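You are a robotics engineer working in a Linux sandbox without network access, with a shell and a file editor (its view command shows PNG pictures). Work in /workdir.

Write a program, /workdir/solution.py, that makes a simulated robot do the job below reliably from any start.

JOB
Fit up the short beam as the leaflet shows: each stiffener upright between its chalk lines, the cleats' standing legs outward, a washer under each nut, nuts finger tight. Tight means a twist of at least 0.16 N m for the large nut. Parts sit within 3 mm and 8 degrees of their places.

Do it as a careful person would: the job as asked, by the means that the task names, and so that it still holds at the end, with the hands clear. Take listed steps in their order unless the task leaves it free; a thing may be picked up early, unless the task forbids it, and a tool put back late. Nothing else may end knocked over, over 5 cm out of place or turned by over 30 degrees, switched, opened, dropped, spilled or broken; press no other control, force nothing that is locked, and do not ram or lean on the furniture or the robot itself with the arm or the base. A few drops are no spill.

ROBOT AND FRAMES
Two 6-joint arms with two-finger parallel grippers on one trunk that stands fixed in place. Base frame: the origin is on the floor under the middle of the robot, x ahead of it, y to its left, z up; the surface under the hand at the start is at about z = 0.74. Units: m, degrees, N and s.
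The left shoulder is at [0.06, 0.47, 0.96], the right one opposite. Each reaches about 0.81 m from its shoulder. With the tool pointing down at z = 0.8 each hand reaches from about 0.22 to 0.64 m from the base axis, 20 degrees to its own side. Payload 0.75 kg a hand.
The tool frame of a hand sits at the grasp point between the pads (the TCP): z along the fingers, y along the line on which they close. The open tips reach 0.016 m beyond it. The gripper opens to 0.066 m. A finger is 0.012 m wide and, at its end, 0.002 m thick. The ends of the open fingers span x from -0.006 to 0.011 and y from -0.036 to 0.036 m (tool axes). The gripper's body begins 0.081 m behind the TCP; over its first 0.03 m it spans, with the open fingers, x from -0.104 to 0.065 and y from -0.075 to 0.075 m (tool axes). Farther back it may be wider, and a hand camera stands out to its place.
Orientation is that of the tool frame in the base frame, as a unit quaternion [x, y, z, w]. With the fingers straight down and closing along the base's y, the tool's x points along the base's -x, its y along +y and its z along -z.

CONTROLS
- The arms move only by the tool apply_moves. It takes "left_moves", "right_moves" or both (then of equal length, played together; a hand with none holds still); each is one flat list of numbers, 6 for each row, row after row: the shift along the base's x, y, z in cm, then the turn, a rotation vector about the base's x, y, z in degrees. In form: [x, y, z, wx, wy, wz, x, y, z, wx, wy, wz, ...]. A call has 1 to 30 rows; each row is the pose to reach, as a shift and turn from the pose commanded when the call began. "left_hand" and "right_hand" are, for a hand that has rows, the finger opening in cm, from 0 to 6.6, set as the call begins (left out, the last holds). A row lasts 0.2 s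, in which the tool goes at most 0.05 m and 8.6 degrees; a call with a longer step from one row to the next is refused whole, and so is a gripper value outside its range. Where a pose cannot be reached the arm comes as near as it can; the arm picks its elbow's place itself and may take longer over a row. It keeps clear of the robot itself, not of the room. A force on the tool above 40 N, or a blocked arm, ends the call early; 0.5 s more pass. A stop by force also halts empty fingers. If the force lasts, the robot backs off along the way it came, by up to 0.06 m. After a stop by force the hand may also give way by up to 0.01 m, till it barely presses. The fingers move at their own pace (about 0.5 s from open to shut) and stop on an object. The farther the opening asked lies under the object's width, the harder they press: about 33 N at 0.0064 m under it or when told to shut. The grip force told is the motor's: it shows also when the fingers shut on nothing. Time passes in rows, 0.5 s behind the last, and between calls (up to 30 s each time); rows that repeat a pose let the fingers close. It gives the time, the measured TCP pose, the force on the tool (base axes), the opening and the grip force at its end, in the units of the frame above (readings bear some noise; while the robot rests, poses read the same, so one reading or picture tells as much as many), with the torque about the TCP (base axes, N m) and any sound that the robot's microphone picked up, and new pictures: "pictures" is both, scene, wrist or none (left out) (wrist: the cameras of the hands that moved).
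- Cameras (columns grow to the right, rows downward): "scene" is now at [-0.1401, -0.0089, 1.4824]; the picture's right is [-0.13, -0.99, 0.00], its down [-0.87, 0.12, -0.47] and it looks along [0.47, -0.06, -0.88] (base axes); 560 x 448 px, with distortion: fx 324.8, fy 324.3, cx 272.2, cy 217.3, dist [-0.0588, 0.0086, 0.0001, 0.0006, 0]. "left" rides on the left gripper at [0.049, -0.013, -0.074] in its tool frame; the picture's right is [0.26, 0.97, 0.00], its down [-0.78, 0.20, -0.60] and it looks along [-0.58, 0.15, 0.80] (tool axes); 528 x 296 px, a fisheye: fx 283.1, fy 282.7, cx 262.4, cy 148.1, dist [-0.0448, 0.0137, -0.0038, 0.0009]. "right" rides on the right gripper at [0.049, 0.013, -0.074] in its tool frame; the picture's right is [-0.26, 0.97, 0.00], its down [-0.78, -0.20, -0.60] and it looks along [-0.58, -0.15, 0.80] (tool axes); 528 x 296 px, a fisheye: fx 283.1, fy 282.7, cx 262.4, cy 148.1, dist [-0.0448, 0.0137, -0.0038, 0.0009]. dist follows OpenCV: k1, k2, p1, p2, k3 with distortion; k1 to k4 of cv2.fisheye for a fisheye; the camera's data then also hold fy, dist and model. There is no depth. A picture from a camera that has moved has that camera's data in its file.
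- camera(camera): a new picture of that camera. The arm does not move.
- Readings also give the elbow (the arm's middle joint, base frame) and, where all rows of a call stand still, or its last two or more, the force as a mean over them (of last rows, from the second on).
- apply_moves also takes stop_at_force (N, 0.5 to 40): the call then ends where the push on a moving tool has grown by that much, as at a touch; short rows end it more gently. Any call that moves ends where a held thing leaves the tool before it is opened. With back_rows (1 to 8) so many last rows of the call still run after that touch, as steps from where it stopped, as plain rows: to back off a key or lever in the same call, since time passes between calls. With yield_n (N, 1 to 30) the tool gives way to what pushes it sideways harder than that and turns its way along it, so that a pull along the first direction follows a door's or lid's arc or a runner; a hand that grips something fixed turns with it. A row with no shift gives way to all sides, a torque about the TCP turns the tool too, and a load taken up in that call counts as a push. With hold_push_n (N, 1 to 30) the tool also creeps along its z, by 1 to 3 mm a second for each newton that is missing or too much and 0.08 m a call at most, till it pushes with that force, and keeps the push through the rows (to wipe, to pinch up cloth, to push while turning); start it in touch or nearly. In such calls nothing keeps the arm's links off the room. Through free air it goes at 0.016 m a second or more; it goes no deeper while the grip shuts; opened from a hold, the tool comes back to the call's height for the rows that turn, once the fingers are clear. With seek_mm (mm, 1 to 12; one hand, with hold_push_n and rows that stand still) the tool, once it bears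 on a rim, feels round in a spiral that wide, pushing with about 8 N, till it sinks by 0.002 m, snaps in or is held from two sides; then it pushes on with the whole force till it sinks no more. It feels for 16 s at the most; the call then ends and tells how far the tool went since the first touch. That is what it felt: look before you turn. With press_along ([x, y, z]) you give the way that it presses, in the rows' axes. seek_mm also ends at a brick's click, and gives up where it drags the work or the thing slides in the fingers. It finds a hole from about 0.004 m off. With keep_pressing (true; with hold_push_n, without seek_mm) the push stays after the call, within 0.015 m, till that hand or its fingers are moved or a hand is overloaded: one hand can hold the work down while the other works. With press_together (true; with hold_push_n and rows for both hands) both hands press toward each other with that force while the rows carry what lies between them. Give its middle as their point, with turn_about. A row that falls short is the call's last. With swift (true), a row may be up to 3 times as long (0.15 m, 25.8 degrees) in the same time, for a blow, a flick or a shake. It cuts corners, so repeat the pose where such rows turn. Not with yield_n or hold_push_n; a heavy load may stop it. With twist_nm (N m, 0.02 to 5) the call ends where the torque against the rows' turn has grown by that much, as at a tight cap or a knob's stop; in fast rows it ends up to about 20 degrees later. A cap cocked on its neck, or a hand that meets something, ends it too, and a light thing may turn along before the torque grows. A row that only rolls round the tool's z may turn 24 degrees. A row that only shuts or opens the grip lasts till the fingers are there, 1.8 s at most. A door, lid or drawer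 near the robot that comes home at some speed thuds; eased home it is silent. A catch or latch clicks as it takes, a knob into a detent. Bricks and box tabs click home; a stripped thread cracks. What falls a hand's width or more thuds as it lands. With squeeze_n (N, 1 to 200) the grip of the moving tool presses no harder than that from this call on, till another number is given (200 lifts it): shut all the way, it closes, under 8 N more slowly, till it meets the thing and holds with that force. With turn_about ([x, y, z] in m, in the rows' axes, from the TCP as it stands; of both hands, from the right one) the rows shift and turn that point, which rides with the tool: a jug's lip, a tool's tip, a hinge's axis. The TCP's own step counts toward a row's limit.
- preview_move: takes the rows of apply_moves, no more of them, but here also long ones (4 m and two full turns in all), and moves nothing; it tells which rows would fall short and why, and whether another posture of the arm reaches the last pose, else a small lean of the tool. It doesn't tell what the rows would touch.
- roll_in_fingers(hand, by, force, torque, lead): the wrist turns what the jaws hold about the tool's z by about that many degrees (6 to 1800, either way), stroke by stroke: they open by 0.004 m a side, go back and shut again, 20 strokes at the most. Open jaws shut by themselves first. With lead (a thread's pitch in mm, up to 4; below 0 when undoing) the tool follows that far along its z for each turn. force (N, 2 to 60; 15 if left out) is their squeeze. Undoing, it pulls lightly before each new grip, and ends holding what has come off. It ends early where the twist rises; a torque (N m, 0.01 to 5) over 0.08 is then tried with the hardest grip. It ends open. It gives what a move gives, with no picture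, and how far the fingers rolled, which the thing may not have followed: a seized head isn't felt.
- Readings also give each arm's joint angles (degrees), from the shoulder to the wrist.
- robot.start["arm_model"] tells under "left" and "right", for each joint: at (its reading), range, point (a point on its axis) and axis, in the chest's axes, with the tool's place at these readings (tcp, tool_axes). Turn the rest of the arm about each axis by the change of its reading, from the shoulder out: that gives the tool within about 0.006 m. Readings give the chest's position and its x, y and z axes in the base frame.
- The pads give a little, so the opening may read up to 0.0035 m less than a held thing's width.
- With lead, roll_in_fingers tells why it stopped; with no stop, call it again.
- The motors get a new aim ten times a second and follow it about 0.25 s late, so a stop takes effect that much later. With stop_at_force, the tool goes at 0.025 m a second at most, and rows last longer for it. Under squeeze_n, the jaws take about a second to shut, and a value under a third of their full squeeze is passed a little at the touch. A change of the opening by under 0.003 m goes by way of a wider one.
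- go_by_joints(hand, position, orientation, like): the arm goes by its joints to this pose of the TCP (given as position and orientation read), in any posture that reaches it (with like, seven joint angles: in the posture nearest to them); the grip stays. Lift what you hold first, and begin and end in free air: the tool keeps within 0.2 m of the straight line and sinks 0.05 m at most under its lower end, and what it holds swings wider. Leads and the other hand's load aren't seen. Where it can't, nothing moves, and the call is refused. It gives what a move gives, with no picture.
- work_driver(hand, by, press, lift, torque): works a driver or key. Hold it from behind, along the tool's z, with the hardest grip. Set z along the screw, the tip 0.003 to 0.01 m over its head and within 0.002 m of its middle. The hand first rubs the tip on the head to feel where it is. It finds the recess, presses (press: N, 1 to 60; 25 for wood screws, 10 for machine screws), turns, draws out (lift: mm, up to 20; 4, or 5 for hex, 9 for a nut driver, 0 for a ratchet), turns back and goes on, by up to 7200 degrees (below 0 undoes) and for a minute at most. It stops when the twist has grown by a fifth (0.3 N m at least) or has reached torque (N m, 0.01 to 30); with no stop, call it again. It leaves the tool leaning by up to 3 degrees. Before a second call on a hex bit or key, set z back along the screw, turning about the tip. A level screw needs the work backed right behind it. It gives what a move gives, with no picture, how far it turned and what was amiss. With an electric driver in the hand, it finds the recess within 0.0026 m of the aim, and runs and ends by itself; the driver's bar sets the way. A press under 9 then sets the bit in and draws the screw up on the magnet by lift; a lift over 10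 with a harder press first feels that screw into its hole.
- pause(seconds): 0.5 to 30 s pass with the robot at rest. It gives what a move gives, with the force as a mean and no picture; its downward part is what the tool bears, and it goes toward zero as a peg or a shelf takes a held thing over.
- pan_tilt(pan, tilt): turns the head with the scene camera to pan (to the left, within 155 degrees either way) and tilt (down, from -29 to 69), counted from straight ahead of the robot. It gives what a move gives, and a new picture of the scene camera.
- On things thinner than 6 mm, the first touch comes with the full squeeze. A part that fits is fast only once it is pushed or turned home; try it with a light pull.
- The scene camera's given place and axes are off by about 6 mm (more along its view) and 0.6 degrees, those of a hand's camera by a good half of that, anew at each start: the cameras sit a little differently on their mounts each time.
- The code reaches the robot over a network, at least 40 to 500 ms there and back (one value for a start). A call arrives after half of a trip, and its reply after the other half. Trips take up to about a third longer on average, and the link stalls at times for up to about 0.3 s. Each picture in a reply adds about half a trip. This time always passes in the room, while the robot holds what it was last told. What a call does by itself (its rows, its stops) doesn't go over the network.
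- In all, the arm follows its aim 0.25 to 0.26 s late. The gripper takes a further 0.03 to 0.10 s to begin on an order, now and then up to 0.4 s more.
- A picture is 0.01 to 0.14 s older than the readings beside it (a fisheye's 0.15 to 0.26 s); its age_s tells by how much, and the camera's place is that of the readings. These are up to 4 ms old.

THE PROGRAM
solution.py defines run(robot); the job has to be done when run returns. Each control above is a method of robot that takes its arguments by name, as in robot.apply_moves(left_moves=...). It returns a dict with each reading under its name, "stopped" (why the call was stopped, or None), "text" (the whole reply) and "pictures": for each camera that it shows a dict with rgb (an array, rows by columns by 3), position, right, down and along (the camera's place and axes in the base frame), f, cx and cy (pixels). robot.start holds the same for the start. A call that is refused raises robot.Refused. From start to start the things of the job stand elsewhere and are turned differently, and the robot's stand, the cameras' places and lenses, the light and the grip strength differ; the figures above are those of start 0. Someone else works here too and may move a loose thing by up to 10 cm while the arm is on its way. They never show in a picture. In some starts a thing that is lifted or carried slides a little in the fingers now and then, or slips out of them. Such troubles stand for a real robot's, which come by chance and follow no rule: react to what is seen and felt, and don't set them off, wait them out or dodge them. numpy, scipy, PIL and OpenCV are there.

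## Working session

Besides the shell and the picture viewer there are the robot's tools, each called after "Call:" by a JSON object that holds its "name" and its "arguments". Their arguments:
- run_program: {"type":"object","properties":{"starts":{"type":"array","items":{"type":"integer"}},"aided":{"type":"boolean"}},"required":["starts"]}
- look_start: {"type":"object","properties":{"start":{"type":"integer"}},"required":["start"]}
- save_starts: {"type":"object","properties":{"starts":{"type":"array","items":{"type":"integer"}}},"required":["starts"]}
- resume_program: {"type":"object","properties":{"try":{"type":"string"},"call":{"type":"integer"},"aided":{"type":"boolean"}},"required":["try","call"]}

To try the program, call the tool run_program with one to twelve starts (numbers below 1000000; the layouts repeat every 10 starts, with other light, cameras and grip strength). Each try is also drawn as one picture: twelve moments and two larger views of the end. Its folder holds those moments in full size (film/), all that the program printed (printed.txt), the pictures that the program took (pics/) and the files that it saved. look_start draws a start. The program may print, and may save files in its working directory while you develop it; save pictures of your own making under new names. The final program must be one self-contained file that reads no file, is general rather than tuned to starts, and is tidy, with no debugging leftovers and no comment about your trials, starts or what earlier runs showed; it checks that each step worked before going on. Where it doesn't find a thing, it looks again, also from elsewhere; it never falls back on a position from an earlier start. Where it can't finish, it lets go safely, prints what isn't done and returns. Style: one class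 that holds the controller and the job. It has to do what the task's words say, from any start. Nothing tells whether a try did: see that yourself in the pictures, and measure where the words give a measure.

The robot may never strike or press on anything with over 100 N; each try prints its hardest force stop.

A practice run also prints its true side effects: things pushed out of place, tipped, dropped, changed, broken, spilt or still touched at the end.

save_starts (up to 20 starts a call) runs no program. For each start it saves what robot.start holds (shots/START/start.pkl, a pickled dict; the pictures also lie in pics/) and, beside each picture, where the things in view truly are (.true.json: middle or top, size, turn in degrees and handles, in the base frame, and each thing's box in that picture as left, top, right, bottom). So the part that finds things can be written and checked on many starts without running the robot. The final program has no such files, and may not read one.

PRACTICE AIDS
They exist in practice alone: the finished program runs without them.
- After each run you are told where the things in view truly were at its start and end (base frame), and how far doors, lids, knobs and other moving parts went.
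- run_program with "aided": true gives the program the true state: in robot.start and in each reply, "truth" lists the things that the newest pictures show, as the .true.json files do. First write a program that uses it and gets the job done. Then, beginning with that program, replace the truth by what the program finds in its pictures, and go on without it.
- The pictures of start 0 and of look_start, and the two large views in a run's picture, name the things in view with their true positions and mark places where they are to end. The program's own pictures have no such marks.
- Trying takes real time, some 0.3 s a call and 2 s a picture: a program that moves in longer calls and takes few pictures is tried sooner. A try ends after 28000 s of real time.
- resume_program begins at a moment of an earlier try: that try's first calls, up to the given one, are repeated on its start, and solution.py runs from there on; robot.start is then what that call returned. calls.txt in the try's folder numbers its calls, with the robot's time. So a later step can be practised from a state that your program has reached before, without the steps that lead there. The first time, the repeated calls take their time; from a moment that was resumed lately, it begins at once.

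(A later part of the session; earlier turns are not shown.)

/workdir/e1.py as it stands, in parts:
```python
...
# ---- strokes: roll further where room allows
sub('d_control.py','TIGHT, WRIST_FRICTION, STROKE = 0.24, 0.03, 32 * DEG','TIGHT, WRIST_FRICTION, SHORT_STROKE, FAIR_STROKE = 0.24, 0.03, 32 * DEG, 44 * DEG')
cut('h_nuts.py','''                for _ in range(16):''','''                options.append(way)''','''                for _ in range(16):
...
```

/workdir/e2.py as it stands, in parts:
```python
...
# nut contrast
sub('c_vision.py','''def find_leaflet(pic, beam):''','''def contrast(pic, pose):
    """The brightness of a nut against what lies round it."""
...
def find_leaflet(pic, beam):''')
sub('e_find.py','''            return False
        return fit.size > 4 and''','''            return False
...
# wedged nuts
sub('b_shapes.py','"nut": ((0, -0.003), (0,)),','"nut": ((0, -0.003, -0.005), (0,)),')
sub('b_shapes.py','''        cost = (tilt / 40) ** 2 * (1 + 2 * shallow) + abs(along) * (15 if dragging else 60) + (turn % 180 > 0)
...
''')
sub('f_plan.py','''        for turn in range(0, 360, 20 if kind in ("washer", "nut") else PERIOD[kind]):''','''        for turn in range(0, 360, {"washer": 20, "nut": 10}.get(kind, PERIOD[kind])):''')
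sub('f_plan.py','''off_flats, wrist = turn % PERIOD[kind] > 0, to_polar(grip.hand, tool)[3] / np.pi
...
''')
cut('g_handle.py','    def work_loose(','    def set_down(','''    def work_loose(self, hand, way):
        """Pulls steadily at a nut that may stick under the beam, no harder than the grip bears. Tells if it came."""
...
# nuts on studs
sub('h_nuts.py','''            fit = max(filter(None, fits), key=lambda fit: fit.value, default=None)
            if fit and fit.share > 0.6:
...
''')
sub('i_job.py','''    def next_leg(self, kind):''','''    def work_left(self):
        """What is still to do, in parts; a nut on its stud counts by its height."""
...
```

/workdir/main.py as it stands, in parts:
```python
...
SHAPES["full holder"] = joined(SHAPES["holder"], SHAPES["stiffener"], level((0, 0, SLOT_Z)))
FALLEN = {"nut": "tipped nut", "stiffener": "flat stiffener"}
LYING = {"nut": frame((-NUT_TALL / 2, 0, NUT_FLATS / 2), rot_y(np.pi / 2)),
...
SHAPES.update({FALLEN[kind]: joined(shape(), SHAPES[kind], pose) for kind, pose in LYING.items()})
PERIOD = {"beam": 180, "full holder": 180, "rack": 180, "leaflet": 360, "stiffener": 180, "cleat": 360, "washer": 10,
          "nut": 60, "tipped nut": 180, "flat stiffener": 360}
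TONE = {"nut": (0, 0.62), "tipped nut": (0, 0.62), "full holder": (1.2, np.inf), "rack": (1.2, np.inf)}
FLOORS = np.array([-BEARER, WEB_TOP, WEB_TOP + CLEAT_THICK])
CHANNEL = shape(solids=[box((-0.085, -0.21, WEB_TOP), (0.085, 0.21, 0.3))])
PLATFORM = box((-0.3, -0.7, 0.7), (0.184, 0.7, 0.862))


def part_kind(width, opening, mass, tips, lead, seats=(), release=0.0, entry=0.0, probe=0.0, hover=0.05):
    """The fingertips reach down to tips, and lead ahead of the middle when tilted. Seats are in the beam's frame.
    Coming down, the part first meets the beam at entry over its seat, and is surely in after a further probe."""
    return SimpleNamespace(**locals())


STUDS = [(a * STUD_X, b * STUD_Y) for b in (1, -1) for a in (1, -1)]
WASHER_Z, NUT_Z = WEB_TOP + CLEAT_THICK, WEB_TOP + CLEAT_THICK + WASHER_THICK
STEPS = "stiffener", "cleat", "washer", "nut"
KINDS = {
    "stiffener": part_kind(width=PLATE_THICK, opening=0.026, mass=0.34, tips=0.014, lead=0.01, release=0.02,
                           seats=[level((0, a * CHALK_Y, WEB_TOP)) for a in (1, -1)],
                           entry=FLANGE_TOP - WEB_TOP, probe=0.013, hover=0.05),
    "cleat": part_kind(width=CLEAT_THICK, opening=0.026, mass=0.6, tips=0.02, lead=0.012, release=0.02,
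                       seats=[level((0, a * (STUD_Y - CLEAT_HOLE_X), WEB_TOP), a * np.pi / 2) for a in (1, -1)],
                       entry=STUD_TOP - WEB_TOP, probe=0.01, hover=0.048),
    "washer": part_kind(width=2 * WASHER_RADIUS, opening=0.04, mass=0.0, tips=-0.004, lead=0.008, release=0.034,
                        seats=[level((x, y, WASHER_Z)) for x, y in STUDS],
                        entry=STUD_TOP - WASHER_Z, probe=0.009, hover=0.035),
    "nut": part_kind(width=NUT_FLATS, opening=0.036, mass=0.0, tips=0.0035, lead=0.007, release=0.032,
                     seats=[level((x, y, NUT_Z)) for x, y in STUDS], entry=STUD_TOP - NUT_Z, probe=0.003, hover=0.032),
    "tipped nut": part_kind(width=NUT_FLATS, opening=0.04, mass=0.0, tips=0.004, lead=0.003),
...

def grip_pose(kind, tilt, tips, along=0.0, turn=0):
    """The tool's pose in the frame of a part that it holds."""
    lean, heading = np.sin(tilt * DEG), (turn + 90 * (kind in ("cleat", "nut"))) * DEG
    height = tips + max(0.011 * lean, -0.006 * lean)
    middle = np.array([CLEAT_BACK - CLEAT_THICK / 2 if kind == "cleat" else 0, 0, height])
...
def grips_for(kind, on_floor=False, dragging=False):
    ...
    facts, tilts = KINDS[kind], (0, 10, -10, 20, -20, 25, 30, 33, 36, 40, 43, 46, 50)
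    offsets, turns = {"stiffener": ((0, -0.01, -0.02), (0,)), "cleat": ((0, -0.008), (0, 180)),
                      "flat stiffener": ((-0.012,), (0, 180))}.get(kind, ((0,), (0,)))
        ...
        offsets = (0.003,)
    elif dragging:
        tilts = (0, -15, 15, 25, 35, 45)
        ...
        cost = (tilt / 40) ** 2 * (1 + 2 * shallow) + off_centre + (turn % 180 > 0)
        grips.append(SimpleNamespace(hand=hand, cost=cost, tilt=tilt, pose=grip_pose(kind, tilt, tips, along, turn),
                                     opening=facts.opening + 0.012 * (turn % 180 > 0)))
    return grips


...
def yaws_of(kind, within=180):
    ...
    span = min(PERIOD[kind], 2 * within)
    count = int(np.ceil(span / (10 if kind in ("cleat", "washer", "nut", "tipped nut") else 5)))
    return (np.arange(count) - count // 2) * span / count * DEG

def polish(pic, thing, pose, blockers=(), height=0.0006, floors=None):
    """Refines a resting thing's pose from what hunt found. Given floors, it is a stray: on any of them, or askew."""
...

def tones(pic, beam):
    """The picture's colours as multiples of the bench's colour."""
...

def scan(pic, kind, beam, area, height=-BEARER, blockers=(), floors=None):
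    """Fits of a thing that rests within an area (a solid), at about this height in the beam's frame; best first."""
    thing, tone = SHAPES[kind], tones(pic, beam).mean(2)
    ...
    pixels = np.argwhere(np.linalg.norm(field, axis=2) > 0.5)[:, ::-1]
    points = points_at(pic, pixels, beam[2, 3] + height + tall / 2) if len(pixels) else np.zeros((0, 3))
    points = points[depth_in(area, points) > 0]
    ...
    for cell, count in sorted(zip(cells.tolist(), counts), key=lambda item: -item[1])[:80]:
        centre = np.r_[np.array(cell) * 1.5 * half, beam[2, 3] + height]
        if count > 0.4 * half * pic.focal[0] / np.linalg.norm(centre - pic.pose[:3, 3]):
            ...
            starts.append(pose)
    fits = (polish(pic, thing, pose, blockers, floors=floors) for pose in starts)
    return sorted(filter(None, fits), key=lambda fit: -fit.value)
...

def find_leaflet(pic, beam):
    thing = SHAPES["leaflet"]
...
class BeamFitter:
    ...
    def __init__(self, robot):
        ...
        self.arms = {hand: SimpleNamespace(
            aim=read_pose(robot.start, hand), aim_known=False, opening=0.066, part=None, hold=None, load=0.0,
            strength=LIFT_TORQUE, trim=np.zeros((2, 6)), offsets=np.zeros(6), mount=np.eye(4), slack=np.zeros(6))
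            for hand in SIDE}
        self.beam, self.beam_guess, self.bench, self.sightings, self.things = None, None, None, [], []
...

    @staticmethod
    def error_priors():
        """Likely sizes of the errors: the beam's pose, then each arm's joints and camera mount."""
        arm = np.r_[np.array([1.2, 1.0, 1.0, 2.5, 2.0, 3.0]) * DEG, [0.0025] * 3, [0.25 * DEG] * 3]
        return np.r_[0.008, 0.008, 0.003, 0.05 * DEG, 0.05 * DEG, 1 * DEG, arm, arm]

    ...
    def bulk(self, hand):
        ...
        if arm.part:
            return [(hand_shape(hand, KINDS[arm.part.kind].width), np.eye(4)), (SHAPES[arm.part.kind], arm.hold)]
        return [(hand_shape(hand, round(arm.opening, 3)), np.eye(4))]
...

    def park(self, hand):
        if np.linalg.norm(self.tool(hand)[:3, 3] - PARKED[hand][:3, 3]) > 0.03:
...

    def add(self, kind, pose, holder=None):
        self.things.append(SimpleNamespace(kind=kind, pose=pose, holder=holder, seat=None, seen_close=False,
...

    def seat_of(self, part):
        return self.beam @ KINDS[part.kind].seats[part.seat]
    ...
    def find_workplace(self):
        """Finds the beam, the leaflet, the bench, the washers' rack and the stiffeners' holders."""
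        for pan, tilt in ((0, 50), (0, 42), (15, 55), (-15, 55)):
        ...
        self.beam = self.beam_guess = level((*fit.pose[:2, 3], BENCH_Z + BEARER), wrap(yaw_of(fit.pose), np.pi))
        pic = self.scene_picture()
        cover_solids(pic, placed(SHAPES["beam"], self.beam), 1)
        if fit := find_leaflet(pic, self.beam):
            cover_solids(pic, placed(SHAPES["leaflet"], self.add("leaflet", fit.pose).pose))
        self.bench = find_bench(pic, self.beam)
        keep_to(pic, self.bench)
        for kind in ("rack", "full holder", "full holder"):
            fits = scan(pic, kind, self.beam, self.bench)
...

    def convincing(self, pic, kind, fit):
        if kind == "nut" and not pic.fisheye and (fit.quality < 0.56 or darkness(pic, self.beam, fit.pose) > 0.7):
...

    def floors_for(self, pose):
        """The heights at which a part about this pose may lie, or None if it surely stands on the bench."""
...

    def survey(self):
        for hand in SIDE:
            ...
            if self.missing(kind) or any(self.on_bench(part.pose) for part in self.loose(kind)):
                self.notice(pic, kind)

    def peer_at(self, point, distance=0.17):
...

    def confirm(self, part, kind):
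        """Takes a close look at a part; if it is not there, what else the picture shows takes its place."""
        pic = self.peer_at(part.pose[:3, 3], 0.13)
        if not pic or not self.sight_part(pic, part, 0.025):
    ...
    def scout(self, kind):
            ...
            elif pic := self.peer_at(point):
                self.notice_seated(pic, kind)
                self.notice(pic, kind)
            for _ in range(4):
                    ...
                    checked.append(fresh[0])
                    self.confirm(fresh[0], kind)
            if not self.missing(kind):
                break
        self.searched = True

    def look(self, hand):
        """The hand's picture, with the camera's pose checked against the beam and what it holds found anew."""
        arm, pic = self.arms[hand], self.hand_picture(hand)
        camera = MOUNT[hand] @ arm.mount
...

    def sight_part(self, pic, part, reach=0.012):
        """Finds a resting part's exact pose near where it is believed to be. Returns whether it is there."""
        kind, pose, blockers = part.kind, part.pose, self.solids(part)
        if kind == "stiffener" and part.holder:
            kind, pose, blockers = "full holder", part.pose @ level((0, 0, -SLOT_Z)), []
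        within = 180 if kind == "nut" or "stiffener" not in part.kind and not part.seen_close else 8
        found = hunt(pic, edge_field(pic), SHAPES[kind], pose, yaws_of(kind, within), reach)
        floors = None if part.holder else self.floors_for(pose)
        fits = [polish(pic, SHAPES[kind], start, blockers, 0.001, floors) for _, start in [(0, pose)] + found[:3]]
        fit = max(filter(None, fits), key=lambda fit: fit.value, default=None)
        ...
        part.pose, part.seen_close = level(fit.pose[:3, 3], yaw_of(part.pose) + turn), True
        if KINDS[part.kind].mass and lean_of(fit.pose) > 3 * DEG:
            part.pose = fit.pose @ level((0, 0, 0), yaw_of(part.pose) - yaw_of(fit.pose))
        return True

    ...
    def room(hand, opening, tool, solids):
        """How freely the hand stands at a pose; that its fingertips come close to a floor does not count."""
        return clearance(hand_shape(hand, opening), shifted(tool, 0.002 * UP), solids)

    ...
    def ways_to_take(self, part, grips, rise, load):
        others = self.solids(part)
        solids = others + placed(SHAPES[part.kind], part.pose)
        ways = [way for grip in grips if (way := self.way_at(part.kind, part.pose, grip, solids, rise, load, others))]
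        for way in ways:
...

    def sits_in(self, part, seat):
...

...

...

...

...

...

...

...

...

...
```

```bash
cd /workdir; cp -r src src_bak3; cat > e3.py <<'E'
from ed import *
# ---------------- shapes
cut('b_shapes.py','FALLEN = {"nut"','CHANNEL = shape','''PERIOD = {"beam": 180, "full holder": 180, "rack": 180, "leaflet": 360, "stiffener": 180, "cleat": 360, "washer": 10,
          "nut": 60}
TONE = {"nut": (0, 0.62), "full holder": (1.2, np.inf), "rack": (1.2, np.inf)}
''')
sub('b_shapes.py','''PLATFORM = box((-0.3, -0.7, 0.7), (0.184, 0.7, 0.862))
''','''PLATFORM = box((-0.3, -0.7, 0.7), (0.184, 0.7, 0.862))
BENCH_TOP = box((0, -1, 0.6), (1, 1, BENCH_Z - 0.005))

# How a part can come to rest: upright first. A cleat may also lie on its back, or stand like a tent.
RESTS = {"stiffener": [rot_x(angle * DEG) for angle in (0, 90, -90)], "washer": [np.eye(3)],
         "cleat": [rot_y(angle * DEG) for angle in (0, 90, 212.5)], "nut": [rot_y(angle * DEG) for angle in (0, 90)]}


def rest_of(kind, pose):
    """The number of the rest to which a pose is nearest."""
    return int(np.argmax([rest[2] @ pose[2, :3] for rest in RESTS[kind]]))


@lru_cache
def filling(kind):
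    """Points all through a part."""
    points = []
    for body in SHAPES[kind].solids:
        spans = (np.linspace(low, high, max(2, int((high - low) / 0.007) + 1)) for low, high in zip(body.low, body.high))
        grid = np.array(list(product(*spans)))
        points += [body.corners, grid[depth_in(body, grid) > -0.0001]]
    return np.vstack(points)
''')
cut('b_shapes.py','''probe=0.003, hover=0.032),''','\n\n\ndef grip_pose','probe=0.003, hover=0.032)}')
cut('b_shapes.py','''    offsets, turns = {"stiffener": ((0, -0.01, -0.02)''','    elif dragging:','''    offsets, turns = {"stiffener": ((0, -0.01, -0.02), (0,)), "cleat": ((0, -0.008), (0, 180))}.get(kind, ((0,), (0,)))
    shallow = kind == "washer" and on_floor
    if shallow:
        offsets = (0.003,)
''')
sub('b_shapes.py','''                                     opening=facts.opening + 0.012 * (turn % 180 > 0)))
    return grips
''','''                                     width=facts.width, opening=facts.opening + 0.012 * (turn % 180 > 0)))
    return grips


def rescue_grips(kind, rest):
    """Grips on a part that has fallen over, and the attitudes from which it then tips to a better rest.
    A stiffener is taken by its long edges, a cleat on its back by its toe, and one like a tent by its holes."""
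    if kind == "stiffener":
        tips, axes, width, opening = (-0.012, 0.001 - PLATE_THICK / 2, PLATE_TALL / 2), rot_x(-np.pi / 2), 0.038, 0.052
        tilts, leans = (0, 12, -12, 25, 35), ()
    elif kind == "nut":
        tips, axes, width, opening = (0.008, 0, NUT_TALL / 2), rot_y(-np.pi / 2), NUT_FLATS, 0.038
        tilts, leans = (0, 20, -20), (35, 145, 45, 135)
    elif rest == 1:
        tips, axes, width, opening = (-0.006, 0, CLEAT_THICK / 2), rot_y(-np.pi / 2) @ rot_z(np.pi / 2), 0.006, 0.03
        tilts, leans = (0, 20, -20, 35, 45), (35, 44, 52)
    else:
        tips, axes, width, opening = (CLEAT_HOLE_X, 0, 0.007), rot_y(np.pi), 0.038, 0.051
        tilts, leans = (0, 10, -10), (124, 131, 138)
    grips = []
    for hand, tilt, turn in product(SIDE, tilts, (0, np.pi)):
        pose = frame(tips, axes) @ pointing(0.005 * abs(np.sin(tilt * DEG)) * UP, turn, tilt * DEG)
        grips.append(SimpleNamespace(hand=hand, cost=(tilt / 30) ** 2, width=width, opening=opening,
                                     pose=pose @ frame((-0.0045, 0, -TIP))))
    return grips, [rot_y(lean * DEG) for lean in leans]
''')
sub('b_shapes.py','cost=cost, tilt=tilt, pose=grip_pose','cost=cost, pose=grip_pose')
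# ---------------- vision
sub('c_vision.py','("cleat", "washer", "nut", "tipped nut")','("cleat", "washer", "nut")')
cut('c_vision.py','def polish(','def tones(','''def polish(pic, thing, pose, blockers=(), height=0.0006):
    """Refines a resting thing's pose from what hunt found."""
    spread = np.kron(np.eye(2), pose[:3, :3].T) @ spread_of((0.002, 0.002, height), (0.2, 0.2, 3))
    return search(pic, thing, pose, spread, blockers, tries=2)


''')
sub('c_vision.py','height=-BEARER, blockers=(), floors=None):\n    """Fits of a thing that rests within an area (a solid), at about this height in the beam\'s frame; best first."""','):\n    """Fits of a thing that stands on the bench within an area (a solid), best first."""')
sub('c_vision.py','area, ):','area):')
sub('c_vision.py','beam[2, 3] + height + tall / 2','beam[2, 3] - BEARER + tall / 2')
sub('c_vision.py','beam[2, 3] + height]','beam[2, 3] - BEARER]')
sub('c_vision.py','polish(pic, thing, pose, blockers, floors=floors) for','polish(pic, thing, pose) for')
sub('c_vision.py','''def find_leaflet(pic, beam):''','''def cells_of(points):
    """The cells of a ground map under these points."""
    return np.clip(np.rint((points[..., :2] + (0, 0.8)) / 0.002), 0, (499, 799)).astype(np.int32)


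def ground_map(solids, floor):
    """The heights on which a falling part comes to rest, all over the workplace."""
    heights = np.full((500, 800), floor, np.float32)
    for body in sorted(solids, key=lambda body: body.high[2]):
        cv2.fillConvexPoly(heights, cv2.convexHull(cells_of(body.corners)[:, ::-1].copy()), float(body.high[2]))
    return heights


def lifts_to_ground(ground, kind, pose, shifts):
    """For each level shift of a part, how far it must rise to rest on the ground. Its rim may overlap a little."""
    points = carry(pose, filling(kind))
    points[:, :2] += 0.12 * (points.mean(0) - points)[:, :2]
    cells = (cells_of(points) @ (800, 1))[None] + (np.rint(shifts / 0.002).astype(int) @ (800, 1))[:, None]
    return (ground.take(cells, mode="clip") - points[:, 2].astype(np.float32)).max(1)


def grounded(ground, kind, pose):
    return shifted(pose, lifts_to_ground(ground, kind, pose, np.zeros((1, 2)))[0] * UP)


def mask_edges(pic, thing, pose, blockers):
    """Marks the edges of a known thing as not to be looked at."""
    edges = seen_edges(pic, thing, pose, blockers)
    ends = [np.rint(pixels_of(pic, carry(pose, edges[:, :3] + k * edges[:, 3:6]))) for k in (-0.5, 0.5)]
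    cv2.polylines(pic.free, np.stack(ends, 1).astype(np.int32), False, 0, 3 if pic.fisheye else 2)


def attitudes(kind, uneven):
    """The ways in which a fallen part may be turned; on uneven ground it may also lean."""
    heavy, leans = KINDS[kind].mass > 0, [(0, 0)]
    if uneven:
        leans = [(a, b) for a, b in product((0, 17, -17, 34, -34), repeat=2) if abs(a) + abs(b) < 40] if heavy else leans
    for index, rest in enumerate(RESTS[kind]):
        span = 180 if kind == "nut" and index else PERIOD[kind]
        for (a, b), yaw in product(leans, np.arange(0, span, 10 if kind == "stiffener" else 15)):
            yield rot_z(yaw * DEG) @ rot_x(a * DEG) @ rot_y(b * DEG) @ rest


def hunt_fallen(pic, field, kind, ground, centre, half):
    """Like hunt, for a part that has fallen on the ground about a point, in any attitude."""
    thing, middle, distance = SHAPES[kind], filling(kind).mean(0), np.linalg.norm(centre - pic.pose[:3, 3])
    step = max(1.3 * distance / pic.focal[0], half / 11)
    blur = 0.55 * step * pic.focal[0] / distance
    field = cv2.GaussianBlur(field, (0, 0), blur) * np.hypot(blur, 1)
    shifts = np.array(list(product(np.arange(-(half // step), half // step + 1) * step, repeat=2)))
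    (x0, y0), (x1, y1) = cells_of(centre + np.outer((-1, 1), [half + 0.05] * 3))
    results = []
    for axes in attitudes(kind, pic.fisheye and np.ptp(ground[x0:x1 + 1, y0:y1 + 1]) > 0.003):
        pose = frame(centre - axes @ middle, axes)
        moves = np.c_[shifts, lifts_to_ground(ground, kind, pose, shifts)]
        edges = facing_edges(thing, (inverse(pose) @ pic.pose)[:3, 3])
        edges = edges[::len(edges) // 60 + 1]
        _, normals, weight, _ = linearise(pic, pose, edges)
        track = pixels_of(pic, carry(pose, edges[:, :3]) + moves[:, None]).astype(np.float32)
        doubled = np.c_[normals[:, 0] ** 2 - normals[:, 1] ** 2, 2 * normals.prod(1)] * weight[:, None]
        match = cv2.remap(field, track, None, cv2.INTER_LINEAR).reshape(len(moves), -1) @ doubled.ravel() / weight.sum()
        results.append((match.max(), shifted(pose, moves[match.argmax()])))
    return results


def polish_fallen(pic, kind, pose, ground, blockers):
    """Refines a fallen part's pose: lying evenly in one of its rests if that fits as well, else askew."""
    askew = search(pic, SHAPES[kind], pose, spread_of(0.0035, 7), blockers, tries=3)
    if not askew:
        return None
    middle = filling(kind).mean(0)
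    up = askew.pose[:3, :3] @ RESTS[kind][rest_of(kind, askew.pose)][2]
    evened = moved(askew.pose @ frame(middle), np.r_[0, 0, 0, np.cross(up, UP)]) @ frame(-middle)
    even = polish(pic, SHAPES[kind], grounded(ground, kind, evened), blockers) if up[2] > 0.94 else None
    if even and even.value > askew.value - 0.08 * askew.size:
        return even
    return askew if abs((grounded(ground, kind, askew.pose) - askew.pose)[2, 3]) < 0.012 else None


def rummage(pic, kind, ground, area, blockers):
    """Fits of a fallen part within an area (a solid), wherever the picture has unexplained edges; best first."""
    field, size = edge_field(pic), np.ptp(SHAPES[kind].edges[:, :2])
    pixels, floor = np.argwhere(np.linalg.norm(field, axis=2) > 0.5)[:, ::-1], ground.min()
    half, places, found = np.clip(size / 2.3, 0.014, 0.05), [], []
    for height in (floor, floor + BEARER + WEB_TOP) if len(pixels) else ():
        points = points_at(pic, pixels, height + size / 8)
        points = points[(depth_in(area, points) > 0) & (np.abs(ground[tuple(cells_of(points).T)] - height) < 0.04)]
        for cell, count in zip(*np.unique(np.rint(points[:, :2] / (1.4 * half)), axis=0, return_counts=True)):
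            centre = np.r_[cell * 1.4 * half, height + size / 8]
            places.append((count * np.linalg.norm(centre - pic.pose[:3, 3]) / (half * pic.focal[0]), centre))
    for density, centre in sorted(places, key=lambda place: -place[0])[:int(0.02 / half ** 2)]:
        if density > 0.6:
            found += hunt_fallen(pic, field, kind, ground, centre, half)
    starts = []
    for _, pose in sorted(found, key=lambda result: -result[0]):
        if len(starts) < 30 and sum(apart(pose, other) < size / 4 for other in starts) < size / 0.009:
            starts.append(pose)
    fits = (polish_fallen(pic, kind, pose, ground, blockers) for pose in starts)
    return sorted(filter(None, fits), key=lambda fit: -fit.value)


def find_leaflet(pic, beam):''')
# ---------------- control
sub('d_control.py','''opening=0.066, part=None, hold=None, load=0.0,
            strength=LIFT_TORQUE, trim=np.zeros((2, 6)), offsets=np.zeros(6), mount=np.eye(4), slack=np.zeros(6))
            for hand in SIDE}''','''opening=0.066, part=None, grip=None, hold=None,
            load=0.0, strength=LIFT_TORQUE, trim=np.zeros((2, 6)), offsets=np.zeros(6), mount=np.eye(4),
            slack=np.zeros(6)) for hand in SIDE}''')
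sub('d_control.py','hand_shape(hand, KINDS[arm.part.kind].width)','hand_shape(hand, arm.grip.width)')
sub('d_control.py','''    def park(self, hand):''','''    def hop(self, hand, goal, **options):
        """Takes a load low and straight to a goal that is near and freely reached, else travels there."""
        start, solids = self.tool(hand), self.solids()
        raised = shifted(start, 0.025 * UP)
        poses = between(raised, goal, 0.015)
        if apart(start, goal) < 0.12 and all(self.strain(hand, tool) < 1 and clearance(thing, tool @ pose, solids) > 0.006
                                             for tool in poses for thing, pose in self.bulk(hand)):
            return self.follow(hand, between(start, raised, 0.01) + poses, **options)
        return self.travel(hand, goal, **options)

    def park(self, hand):''')
# ---------------- finding
cut('e_find.py','    def add(self','    def seat_of(','''    def add(self, kind, pose, holder=None, stray=False):
        """A stray has fallen, and may lie anywhere in any attitude."""
        self.things.append(SimpleNamespace(kind=kind, pose=pose, holder=holder, stray=stray, seat=None,
                                           seen_close=False, tight=False))
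        return self.things[-1]

    def forget(self, part):
        self.things, self.searched = [thing for thing in self.things if thing is not part], False
        if part.stray and self.dropped is None:
            self.dropped = part.pose[:3, 3]

    def lose(self, part, point):
        """Forgets a part that has fallen from a point, and notes the place below it."""
        self.forget(part)
        over_beam = depth_in(placed(CHANNEL, self.beam)[0], point[None] + 0.03 * UP)[0] > 0
        self.dropped = np.r_[point[:2], self.beam[2, 3] + (WEB_TOP if over_beam else -BEARER)]

    def all_of(self, kind):
        return [thing for thing in self.things if thing.kind == kind]

''')
sub('e_find.py','"""Finds the beam, the leaflet, the bench, the washers\' rack and the stiffeners\' holders."""','"""Finds the beam, the leaflet and the bench."""')
cut('e_find.py','''        keep_to(pic, self.bench)
        for kind in ("rack"''','    def convincing(','''
    def notice_fixtures(self, pic):
        """Adds the washers' rack and the stiffeners' holders, with what they hold, if they are still unknown."""
        for kind, count, form, content in (("rack", 1, "rack", "washer"), ("holder", 1, "full holder", "stiffener"),
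                                           ("holder", 2, "full holder", "stiffener")):
            if len(self.all_of(kind)) >= count or not self.missing(content):
                continue
            view = copied(pic)
            cover_solids(view, self.solids(), 1)
            keep_to(view, self.bench)
            fits = scan(view, form, self.beam, self.bench)
            if fits and fits[0].quality > 0.45:
                fixture = self.add(kind, level((*fits[0].pose[:2, 3], BENCH_Z), yaw_of(fits[0].pose)))
                places = [(x, 0, PEG_Z) for x in PEGS_X] if kind == "rack" else [(0, 0, SLOT_Z)]
                for place in places[:self.missing(content)]:
                    self.add(content, fixture.pose @ level(place), fixture)

''')
cut('e_find.py','    def floors_for(','    def survey(','''    def ground(self, *without):
        return ground_map(self.solids(*without), self.beam[2, 3] - BEARER)

    def spot(self, pic, kind, known):
        """The poses of what looks like a part of a kind on the bench, best first; of the things known only these."""
        pic, found = copied(pic), []
        area = hull(np.r_[self.bench.corners, self.bench.corners - (0.05 * pic.fisheye, 0, 0)])
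        cover_solids(pic, self.solids(*known, fixed=False))
        cover_solids(pic, placed(SHAPES["beam"], self.beam), 1)
        keep_to(pic, area)
        for fit in scan(pic, kind, self.beam, area):
            others = [body for pose in found for body in placed(SHAPES[kind], pose)]
            if self.convincing(pic, kind, fit) and clearance(SHAPES[kind], shifted(fit.pose, 0.002 * UP), others) > -0.001:
                found.append(level((*fit.pose[:2, 3], self.beam[2, 3] - BEARER), yaw_of(fit.pose)))
        return found

    def unexplained(self, pic, *without):
        """A picture without the edges of what stands in its place, and without the loose parts and the leaflet."""
        pic, solids = copied(pic), self.solids(*without)
        mask_edges(pic, SHAPES["beam"], self.beam, solids)
        for thing in self.things:
            if all(thing is not other for other in without):
                if thing.seat is None and thing.kind not in ("rack", "holder"):
                    cover_solids(pic, placed(SHAPES[thing.kind], thing.pose), 3)
                else:
                    mask_edges(pic, SHAPES[thing.kind], thing.pose, solids)
        return pic

    def convincing_stray(self, pic, kind, fit):
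        length = np.ptp(SHAPES[kind].edges[:, :2]) * pic.focal[0] / np.linalg.norm((fit.pose - pic.pose)[:3, 3])
        dark = kind != "nut" or contrast(pic, fit.pose) < 0.85
        return dark and fit.size > 0.35 * length and fit.share > 0.75 and fit.quality > 0.42

    def spot_stray(self, pic, kind, area, *without):
        """The best fit of a fallen part within an area, or None."""
        view = self.unexplained(pic, *without)
        fits = rummage(view, kind, self.ground(*without), area, self.solids(*without))
        return next((fit for fit in fits if self.convincing_stray(view, kind, fit)), None)

    def notice(self, pic, kind):
        """Adds the loose parts of a kind that a picture shows, in place of any that have gone from the bench."""
        if self.dropped is not None and self.missing(kind) and (pic.fisheye or KINDS[kind].mass):
            area = hull(np.r_[self.bench.corners, self.bench.corners - (0.05 * pic.fisheye, 0, 0)])
            fit = self.spot_stray(pic, kind, area)
            if fit and all(apart(part.pose, fit.pose) > 0.018 for part in self.all_of(kind)):
                self.add(kind, fit.pose, stray=True)
            if pic.fisheye or fit:
                return
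        known = [part for part in self.loose(kind) if self.on_bench(part.pose) and not part.stray]
        found, view = self.spot(pic, kind, known), copied(pic)
        cover_solids(view, self.solids(*known), 1)
        gone = [part for part in known if all(apart(part.pose, pose) > 0.018 for pose in found)
                and in_view(view, pixels_of(view, part.pose[None, :3, 3]), 10)[0]]
        for pose in found[:len(KINDS[kind].seats)]:
            if all(apart(part.pose, pose) > 0.018 for part in self.all_of(kind)):
                if not self.missing(kind) and gone:
                    self.forget(gone.pop())
                if self.missing(kind):
                    self.add(kind, pose, stray=self.dropped is not None)

    def notice_seated(self, pic, kind):
        """Adds a part that has fallen right onto an open seat."""
        for index, rise in product(self.open_seats(kind), (0.012, 0.006, 0.0) if kind == "nut" else (0.0,)):
            seat = KINDS[kind].seats[index]
            pose = shifted(self.beam @ seat, rise * UP)
            if self.dropped is not None and self.missing(kind) and apart(pose, frame(self.dropped)) < 0.04:
                part = self.add(kind, pose)
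                part.seat = index
                if not (self.sight_nut(pic, part, 0.78) if kind == "nut" else self.is_seated(pic, part, seat, 0.002, 0.78)):
                    self.forget(part)

''')
sub('e_find.py','''        pic = self.scene_picture()
        for kind in ("nut", "cleat"''','''        pic = self.scene_picture()
        self.notice_fixtures(pic)
        for kind in ("nut", "cleat"''')
sub('e_find.py','''                self.notice_seated(pic, kind)
''','''                self.notice_fixtures(pic)
                self.notice_seated(pic, kind)
''')
sub('e_find.py','''            if not self.missing(kind):
                break
        self.searched = True
''','''            if not self.missing(kind):
                self.dropped = None
                break
        else:
            self.dropped = self.beam[:3, 3] + WEB_TOP * UP if self.dropped is None else self.dropped
        self.searched = True
''')
sub('e_find.py','''    def sight_part(self, pic, part, reach=0.012):
        """Finds a resting part's exact pose near where it is believed to be. Returns whether it is there."""
''','''    def sight_stray(self, pic, part):
        """Like sight_part, for a part that may lie in any attitude."""
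        kind, view, middle = part.kind, self.unexplained(pic, part), carry(part.pose, filling(part.kind).mean(0))
        fit = polish_fallen(view, kind, part.pose, self.ground(part), self.solids(part))
        fit = fit if fit and self.convincing_stray(view, kind, fit) else None
        if not fit or fit.share < 0.85 or not part.seen_close:
            reach = np.array([1, 1, 4]) * (0.06 if KINDS[kind].mass else 0.025)
            other = self.spot_stray(pic, kind, box(middle - reach, middle + reach), part)
            fit = other if not fit or other and other.value > 1.05 * fit.value else fit
        if fit:
            part.pose, part.seen_close = fit.pose, True
        return bool(fit)

    def sight_part(self, pic, part, reach=0.012):
        """Finds a resting part's exact pose near where it is believed to be. Returns whether it is there."""
        if part.stray:
            return self.sight_stray(pic, part)
''')
sub('e_find.py','''kind == "nut" or "stiffener" not in part.kind and not part.seen_close else 8''','''kind == "nut" or part.kind != "stiffener" and not part.seen_close else 8''')
sub('e_find.py','''        floors = None if part.holder else self.floors_for(pose)
''','')
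sub('e_find.py','blockers, 0.001, floors)','blockers, 0.001)')
sub('e_find.py','''        if KINDS[part.kind].mass and lean_of(fit.pose) > 3 * DEG:
            part.pose = fit.pose @ level((0, 0, 0), yaw_of(part.pose) - yaw_of(fit.pose))
''','')
# ---------------- planning
sub('f_plan.py','shifted(tool, 0.002 * UP), solids)','shifted(tool, 0.002 * UP), solids + [BENCH_TOP])')
sub('f_plan.py','''        solids = others + placed(SHAPES[part.kind], part.pose)
        ways =''','''        solids = others + placed(SHAPES[part.kind], part.pose) * (not self.fallen(part))
        ways =''')
sub('f_plan.py','''    def sits_in(self''','''    @staticmethod
    def fallen(part):
        return rest_of(part.kind, part.pose) > 0

    def sits_in(self''')
sub('f_plan.py','''        return part.kind == "stiffener" and (off < (0.006, 0.03, 0.025)).all()''','''        square = abs(part.pose[:3, 0] @ seat[:3, 0]) > 0.93 and lean_of(part.pose) < 8 * DEG
        return part.kind == "stiffener" and square and (off < (0.006, 0.03, 0.025)).all()''')
cut('f_plan.py','    def free_spots(','    def drag_spots(','''    def free_spots(self, part, leans=()):
        """Poses on the bench where the part would lie clear of all else; upright, unless leans are given."""
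        yaws = np.arange(0, 360 if leans else PERIOD[part.kind], 30 if leans or KINDS[part.kind].mass else 360) * DEG
        thing, solids, spots = SHAPES[part.kind], self.solids(part), []
        rows = np.arange(0.27, self.beam[0, 3] + 0.06, 0.025 if part.kind == "stiffener" else 0.04)
        for x, y, yaw, lean in product(rows, np.arange(-0.5, 0.51, 0.05), yaws, leans or [np.eye(3)]):
            pose = frame((x, y, self.beam[2, 3] - BEARER - (thing.points @ lean[2]).min()), rot_z(yaw) @ lean)
            if self.well_on_bench(part, pose) and clearance(thing, pose, solids, 0.03) > (0.028 if leans else 0.016):
                spots.append(pose)
        return spots

    def way_down(self, part, grip, here, spots):
        """The best way to put a part on one of these spots from the tool's pose here, or None."""
        hand, solids, ways = grip.hand, self.solids(part), []
        q = self.motor_angles(hand, here)
        for spot in sorted(spots, key=lambda spot: apart(spot, here)):
            if way := self.way_at(part.kind, spot, grip, solids, 0.025):
                raising = max(q[1] - self.motor_angles(hand, way.tool)[1], 0) * self.overloaded(hand, q)
                way.cost += 5 * apart(spot, here) + 20 * raising + lean_of(spot) % (np.pi / 2)
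                ways.append(way)
            if len(ways) > 60:
                break
        return cheapest(ways)

''')
sub('f_plan.py','''    def plan(self, part, seat):
        """The next leg of a part's way: straight to its seat, else carried or dragged to a better place."""
''','''    def plan(self, part, seat, burden=1.0):
        """The next leg of a part's way: straight to its seat, else carried or dragged to a better place.
        The arm must be able to lift that share of its weight."""
''')
sub('f_plan.py','else (rise, KINDS[kind].mass)','else (rise, burden * KINDS[kind].mass)')
sub('f_plan.py','self.solids(part), self.on_bench(part.pose)\n','self.solids(part), self.on_bench(part.pose)\n')
sub('f_plan.py','if not legs and onward and on_bench:','if not legs and onward and on_bench and kind != "washer":')
# ---------------- handling
sub('g_handle.py','part.kind.split()[-1]','part.kind')
sub('g_handle.py','if np.linalg.norm(change[:2]) > 0.008 or abs(change[5]) > 6 * DEG:','if np.linalg.norm(change[:3]) > 0.008 or np.linalg.norm(change[3:]) > 6 * DEG:')
sub('g_handle.py','''            tool = part.pose @ grip
            if self.strain(hand, tool) > 1.1 or self.room(hand, way.grip.opening, tool, self.solids()) < 0.001:''','''            tool, solids = part.pose @ grip, self.solids(part) if self.fallen(part) else self.solids()
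            if self.strain(hand, tool) > 1.1 or self.room(hand, way.grip.opening, tool, solids) < 0.001:''')
cut('g_handle.py','    def gripping(','        turn = wrap(yaw_of(inverse(part.pose)','''    def gripping(self, hand):
        width = self.arms[hand].grip.width
        return width - 0.004 < self.reply[hand + "_grip_width"] < width * 1.25 + 0.001

    def shut(self, grip):
        """Shuts the fingers. Returns whether they hold something of the grip's width."""
        self.arms[grip.hand].grip = grip
        self.send(grip.hand, [self.arms[grip.hand].aim], 0.0)
        return self.gripping(grip.hand)

    def grasp(self, part, grip):
        hand, arm = grip.hand, self.arms[grip.hand]
        if not self.shut(grip):
            self.forget(part)
            raise RuntimeError(f"the fingers missed the {part.kind}")
''')
s=open('src/g_handle.py').read().replace('self.gripping(hand, "nut")','self.gripping(hand)').replace('self.gripping(hand, kind)','self.gripping(hand)'); open('src/g_handle.py','w').write(s)
cut('g_handle.py','        self.leave(hand, KINDS[part.kind].opening + 0.006)','    def askew(','''        self.leave(hand, arm.grip.opening + 0.006)

    def leave(self, hand, opening):
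        """Lets go of a part on the bench, and finds how it lies."""
        arm = self.arms[hand]
        part, leaning = arm.part, lean_of(self.tool(hand) @ arm.hold) > 20 * DEG
        pic = self.let_go(hand, opening)
        part.pose = level((*part.pose[:2, 3], self.beam[2, 3] - BEARER), yaw_of(part.pose))
        part.seen_close, part.stray = False, leaning
        if leaning or not self.sight_part(pic, part, 0.025):
            part.stray = True
            self.confirm(part)

    def set_down(self, hand, put, grip):
        """Puts the held part on the bench."""
        arm, pose = self.arms[hand], put @ inverse(grip.pose)
        arm.load = KINDS[arm.part.kind].mass
        self.hop(hand, shifted(put, 0.025 * UP), look=True)
        self.look(hand)
        tool = put if lean_of(pose) > 20 * DEG else self.tool_for(hand, pose, put)
        self.move(hand, shifted(tool, 0.006 * UP), 0.01, free=tool is not put)
        self.move(hand, shifted(tool, -0.002 * UP), 0.003, free=False)
        self.leave(hand, grip.opening)

    def put_aside(self, hand):
        """Puts the held part on a free place of the bench nearby; if it cannot stand there, then as it lay."""
        arm, here = self.arms[hand], self.tool(hand)
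        part, grip = arm.part, SimpleNamespace(**{**vars(arm.grip), "pose": inverse(arm.hold)})
        for leans in ([], RESTS[part.kind][1:]):
            if way := self.way_down(part, grip, here, self.free_spots(part, leans)):
                return self.set_down(hand, way.tool, grip)
        raise RuntimeError(f"there is no room to put the {part.kind} down")

    def stand_up(self, part):
        """Takes a part that has fallen over. A stiffener is passed to the other hand, which sets it upright;
        any other part is put down leaning, so that it tips to a better rest."""
        grips, leans = rescue_grips(part.kind, rest_of(part.kind, part.pose))
        spots = self.free_spots(part, leans) if leans else []
        for take in self.ways_to_take(part, grips, 0.03, 0.0)[:12]:
            if put := self.way_down(part, take.grip, take.tool, spots) if leans else self.meeting(take.grip):
                break
        else:
            part.seen_close = False
            self.confirm(part)
            raise RuntimeError(f"no hand can stand a {part.kind} up")
        if self.reach_for(part, take):
            self.grasp(part, take.grip)
            if leans:
                self.set_down(take.grip.hand, put.tool, take.grip)
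            else:
                self.hand_over(take.grip.hand, put)
                self.put_aside(put.grip.hand)

    def meeting(self, grip):
        """Where a stiffener held by its long edges is best shown to the other hand, and that hand's grip on it."""
        giver, takes, ways = grip.hand, [], []
        solids = placed(hand_shape(giver, grip.opening), grip.pose)
        for take, turn in product(grips_for("stiffener", True, True), (0, np.pi)):
            pose = level((0, 0, 0), turn) @ take.pose
            if take.hand != giver and clearance(hand_shape(take.hand, take.opening), pose, solids) > 0.008:
                takes.append(SimpleNamespace(**{**vars(take), "pose": pose}))
        for x, yaw, roll, take in product((0.33, 0.38), range(0, 360, 20), (35, 45, 55), takes):
            pose = frame((x, 0, self.beam[2, 3] + 0.17), rot_z(yaw * DEG) @ rot_x(roll * DEG))
            strain = max(self.strain(giver, pose @ grip.pose), self.strain(take.hand, pose @ take.pose))
            if strain < 0.95 and SIDE[giver] * (pose @ (take.pose - grip.pose))[1, 2] > 0.7:
                ways.append(SimpleNamespace(pose=pose, grip=take, cost=strain + take.cost))
        return cheapest(ways)

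    def hand_over(self, giver, meeting):
        arm, grip = self.arms[giver], meeting.grip
        part, taker, arm.load = arm.part, grip.hand, KINDS[arm.part.kind].mass
        self.travel(giver, meeting.pose @ inverse(arm.hold), look=True)
        self.look(giver)
        self.settle(giver, meeting.pose @ inverse(arm.hold), 0.002)
        tool = self.tool(giver) @ arm.hold @ grip.pose
        self.travel(taker, tool @ frame((0, 0, -0.09)), opening=grip.opening)
        self.move(taker, tool, 0.01, free=False)
        if np.linalg.norm(gap(self.tool(taker), tool)[:3]) > 0.008 or not self.shut(grip):
            self.relax(taker, grip.opening)
            self.move(taker, tool @ frame((0, 0, -0.09)), 0.015)
            self.park(taker)
            raise RuntimeError("the stiffener could not be passed to the other hand")
        other, arm.part = self.arms[taker], None
        other.part, other.hold, other.load = part, inverse(grip.pose), arm.load
        self.relax(giver, arm.grip.opening)
        self.move(giver, self.tool(giver) @ frame((0, 0, -0.09)), 0.015)
        self.park(giver)

''')
sub('g_handle.py','''    def is_seated(self, pic, part, seat, within=0.002):''','''    def is_seated(self, pic, part, seat, within=0.002, share=0.6):''')
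sub('g_handle.py','if not fit or fit.share < 0.6:\n            return False\n        top','if not fit or fit.share < share:\n            return False\n        top')
sub('g_handle.py','''        part.pose, arm.part = level(pose[:3, 3], yaw_of(pose)), None''','''        part.pose, part.stray, arm.part = level(pose[:3, 3], yaw_of(pose)), False, None''')
sub('e_find.py','''    def confirm(self, part, kind):
        """Takes a close look at a part; if it is not there, what else the picture shows takes its place."""
        pic = self.peer_at(part.pose[:3, 3], 0.13)''','''    def confirm(self, part):
        """Takes a close look at a part; if it is not there, what else the picture shows takes its place."""
        pic = self.peer_at(carry(part.pose, filling(part.kind).mean(0)), 0.13)''')
sub('e_find.py','''            if pic:
                self.notice(pic, kind)''','''            if pic:
                self.notice(pic, part.kind)''')
sub('e_find.py','self.confirm(fresh[0], kind)','self.confirm(fresh[0])')
# ---------------- nuts and job
sub('h_nuts.py','''    def sight_nut(self, hand, nut):''','''    def sight_nut(self, pic, nut, share=0.6):''')
sub('h_nuts.py','pic, seat = self.look(hand), self.seat_of(nut)','seat = self.seat_of(nut)')
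sub('h_nuts.py','fit.share > 0.6 and apart','fit.share > share and apart')
s=open('src/h_nuts.py').read().replace('self.sight_nut(hand, nut)','self.sight_nut(self.look(hand), nut)'); open('src/h_nuts.py','w').write(s)
sub('h_nuts.py','''                self.send(hand, [self.arms[hand].aim], 0.0)
                if self.gripping(hand, "nut"):''','''                if self.shut(way.grip):''')
sub('h_nuts.py','        nut.seat = index\n','        nut.seat, nut.stray = index, False\n')
sub('i_job.py','self.gripping(hand, arm.part.kind)','self.gripping(hand)')
sub('i_job.py','self.confirm(part, kind)','self.confirm(part)')
sub('i_job.py','if part.kind != kind]','if self.fallen(part)]')
sub('i_job.py','''        for i, j in pairs:
            if leg := self.plan(parts[i], seats[j]):''','''        for burden, (i, j) in product((1, 0.85, 0) if KINDS[kind].mass else (1,), pairs):
            if leg := self.plan(parts[i], seats[j], burden):''')
sub('i_job.py','''            raise RuntimeError(f"the {kind} is not on its seat")''','''            part.stray, part.seen_close = True, False
            raise RuntimeError(f"the {kind} is not on its seat")''')
sub('i_job.py','''                part.seat = None
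''','''                part.seat, part.stray = None, True
''')
# dev tail
sub('tail.py','''    def sight_nut(s,h,nut):
        b=nut.pose; r=super().sight_nut(h,nut)''','''    def sight_nut(s,pic,nut,*a):
        b=nut.pose; r=super().sight_nut(pic,nut,*a)''')
sub('tail.py',"s.keep(s.hand_picture(h),'nut'","s.keep(pic,'nut'")
sub('tail.py',"    def fs(s,f):","    def convincing_stray(s,pic,kind,fit):\n        r=super().convincing_stray(pic,kind,fit)\n        if r or not s.lastfit: s.lastfit=fit\n        return r\n    def fs(s,f):")
sub('tail.py',"vars(s).setdefault('dropped',None)","for t in s.things: vars(t).setdefault('stray',False)\n        for a in s.arms.values(): vars(a).setdefault('grip',None)")
sub('tail.py','''y{yaw_of(p)/DEG:.0f}"''','''y{yaw_of(p)/DEG:.0f}"+f" L{lean_of(p)/DEG:.0f}"*bool(lean_of(p)>0.1)''')
sub('./x2.py','s.gripping(hand,kind)','s.gripping(hand)')
sub('./st.py','vars(b).update(last); return b','''vars(b).update(last)
    for t in b.things: vars(t).setdefault('stray',False)
    return b''')
E
python3 e3.py && ./build.sh && grep -n "FALLEN\|FLOORS\|\.tilt\|floors" main.py; cat > t23.py <<'E'
# stray search on the drop pictures
from lk import *
from st import state
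import sys,time
N={'stiffener':'stiffener plate','cleat':'end cleat','washer':'thick washer','nut':'large nut'}
kinds=sys.argv[1].split(','); what=sys.argv[2].split(','); ims=[]
for k in sys.argv[3:]:
    run='023_start'+k
    for d in looks('runs/'+run,0,what):
        if d.kind not in kinds: continue
        s=state(run,d.n); s.beam=d.beam; s.things=[t for t in d.things if t.pose[2,3]>0]
        for t in s.things: t.stray=False
        t0=time.process_time(); area=hull(np.r_[s.bench.corners,s.bench.corners-(0.05*d.pic.fisheye,0,0)])
        view=s.unexplained(d.pic); fits=rummage(view,d.kind,s.ground(),area,s.solids())
        T=[t for t in d.reply['truth'] if t['name']==N[d.kind]]; mid=(SHAPES[d.kind].points.max(0)+SHAPES[d.kind].points.min(0))/2
        def desc(f):
            c=carry(f.pose,mid); t=min(T,key=lambda t:np.linalg.norm(t['centre']-c),default=dict(centre=np.zeros(3),tilt=0))
            ln=np.ptp(SHAPES[d.kind].edges[:,:2])*view.focal[0]/np.linalg.norm((f.pose-view.pose)[:3,3])
            e=np.linalg.norm(t['centre']-c)*1000
            return e,f"{'+' if s.convincing_stray(view,d.kind,f) else '-'}e{e:.0f} L{lean_of(f.pose)/DEG:.0f}/{t['tilt']} s{f.share:.2f} q{f.quality:.2f} n{f.size/ln:.2f}"+(f" c{contrast(view,f.pose):.2f}" if d.kind=='nut' else '')
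        D=[desc(f) for f in fits]
        print(k,d.n,d.kind[:2],d.cam[0],f"{time.process_time()-t0:.0f}s",'TRUE',next((f"#{i} {x}" for i,(e,x) in enumerate(D) if e<6),''),'| FALSE',next((f"#{i} {x}" for i,(e,x) in enumerate(D) if e>=6 and x[0]=='+'),''),flush=True)
        show(view,[(SHAPES[d.kind],f.pose,s.solids()) for f in fits[:1]],f'v/dr_{k}_{d.n}.jpg',1.2)
E
(timeout 550 python3 t23.py stiffener,cleat drop 200 201 204 > v/a1.txt 2>&1 & timeout 550 python3 t23.py stiffener,cleat drop 202 203 205 > v/a2.txt 2>&1; wait); cat v/a1.txt v/a2.txt
```

```text
200 28 st l 19s TRUE #6 +e5 L76/90 s0.98 q0.87 n0.40 | FALSE #0 +e81 L0/90 s0.94 q0.86 n0.72
200 29 st l 17s TRUE  | FALSE #0 +e85 L8/90 s0.97 q0.91 n0.60
200 46 st r 22s TRUE #0 +e2 L14/13 s0.91 q0.75 n0.62 | FALSE #1 +e11 L23/13 s0.90 q0.69 n0.60
200 47 st r 21s TRUE #0 +e3 L12/13 s0.97 q0.81 n0.61 | FALSE #2 +e11 L9/13 s0.97 q0.81 n0.58
200 61 cl l 39s TRUE  | FALSE #0 +e228 L83/147 s0.84 q0.53 n0.85
200 62 cl l 36s TRUE  | FALSE #2 +e250 L100/147 s0.81 q0.45 n0.75
200 86 cl r 35s TRUE #0 +e3 L0/0 s0.96 q0.90 n1.68 | FALSE #10 +e13 L97/0 s0.76 q0.70 n1.28
200 87 cl r 42s TRUE #0 +e3 L0/0 s0.96 q0.89 n1.60 | FALSE #11 +e14 L165/0 s0.80 q0.71 n0.80
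201 28 st l 12s TRUE  | FALSE #0 +e167 L26/90 s0.75 q0.62 n0.52
201 29 st l 17s TRUE  | FALSE #0 +e169 L29/90 s0.93 q0.76 n0.38
201 44 st r 17s TRUE  | FALSE #0 +e7 L0/0 s0.97 q0.87 n0.47
201 45 st r 16s TRUE  | FALSE #0 +e14 L16/0 s0.93 q0.83 n0.49
201 60 cl l 24s TRUE  | FALSE 
201 61 cl l 25s TRUE  | FALSE 
201 97 cl r 40s TRUE #7 -e4 L163/0 s0.71 q0.63 n0.81 | FALSE #3 +e33 L151/0 s0.88 q0.72 n0.77
201 98 cl r 39s TRUE  | FALSE #5 +e12 L108/0 s0.75 q0.68 n0.83
204 73 cl l 14s TRUE #0 +e2 L0/0 s0.89 q0.84 n1.50 | FALSE 
204 74 cl l 17s TRUE #0 +e2 L0/0 s0.88 q0.82 n1.42 | FALSE 
204 87 cl r 46s TRUE #0 +e2 L0/0 s0.97 q0.74 n1.44 | FALSE 
202 30 st l 22s TRUE  | FALSE #0 +e16 L90/90 s0.97 q0.88 n0.66
202 31 st l 25s TRUE  | FALSE #0 +e16 L90/90 s0.97 q0.89 n0.65
202 46 st r 17s TRUE  | FALSE #0 +e10 L0/0 s1.00 q0.96 n0.42
202 47 st r 27s TRUE  | FALSE #0 +e10 L0/0 s1.00 q0.93 n0.37
202 77 cl l 36s TRUE  | FALSE #0 +e15 L0/0 s0.99 q0.94 n1.83
202 78 cl l 32s TRUE  | FALSE #0 +e15 L0/0 s0.97 q0.91 n1.79
202 95 cl r 35s TRUE  | FALSE #2 +e9 L86/90 s0.93 q0.67 n0.90
202 96 cl r 42s TRUE  | FALSE #1 +e11 L85/90 s0.78 q0.72 n0.72
203 32 st l 19s TRUE #0 +e2 L90/90 s0.96 q0.90 n0.56 | FALSE #16 +e7 L90/90 s0.89 q0.74 n0.59
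203 33 st l 19s TRUE #0 +e2 L90/90 s0.96 q0.90 n0.51 | FALSE #12 +e14 L117/90 s0.81 q0.73 n0.46
203 48 st r 14s TRUE #2 +e5 L90/90 s1.00 q0.92 n0.43 | FALSE #0 +e13 L82/90 s0.81 q0.79 n0.54
203 49 st r 16s TRUE #0 +e5 L80/90 s0.98 q0.93 n0.48 | FALSE #3 +e11 L101/90 s0.86 q0.82 n0.51
203 64 cl l 35s TRUE #9 +e3 L90/90 s0.92 q0.72 n0.53 | FALSE 
203 65 cl l 36s TRUE #0 +e3 L90/90 s0.85 q0.76 n0.60 | FALSE #2 +e285 L60/90 s0.85 q0.82 n0.65
203 78 cl r 39s TRUE  | FALSE #0 +e7 L0/0 s0.99 q0.95 n1.69
203 79 cl r 42s TRUE  | FALSE #0 +e7 L0/0 s0.99 q0.94 n1.60
205 97 cl l 39s TRUE  | FALSE #8 +e276 L150/147 s0.85 q0.73 n0.38
```

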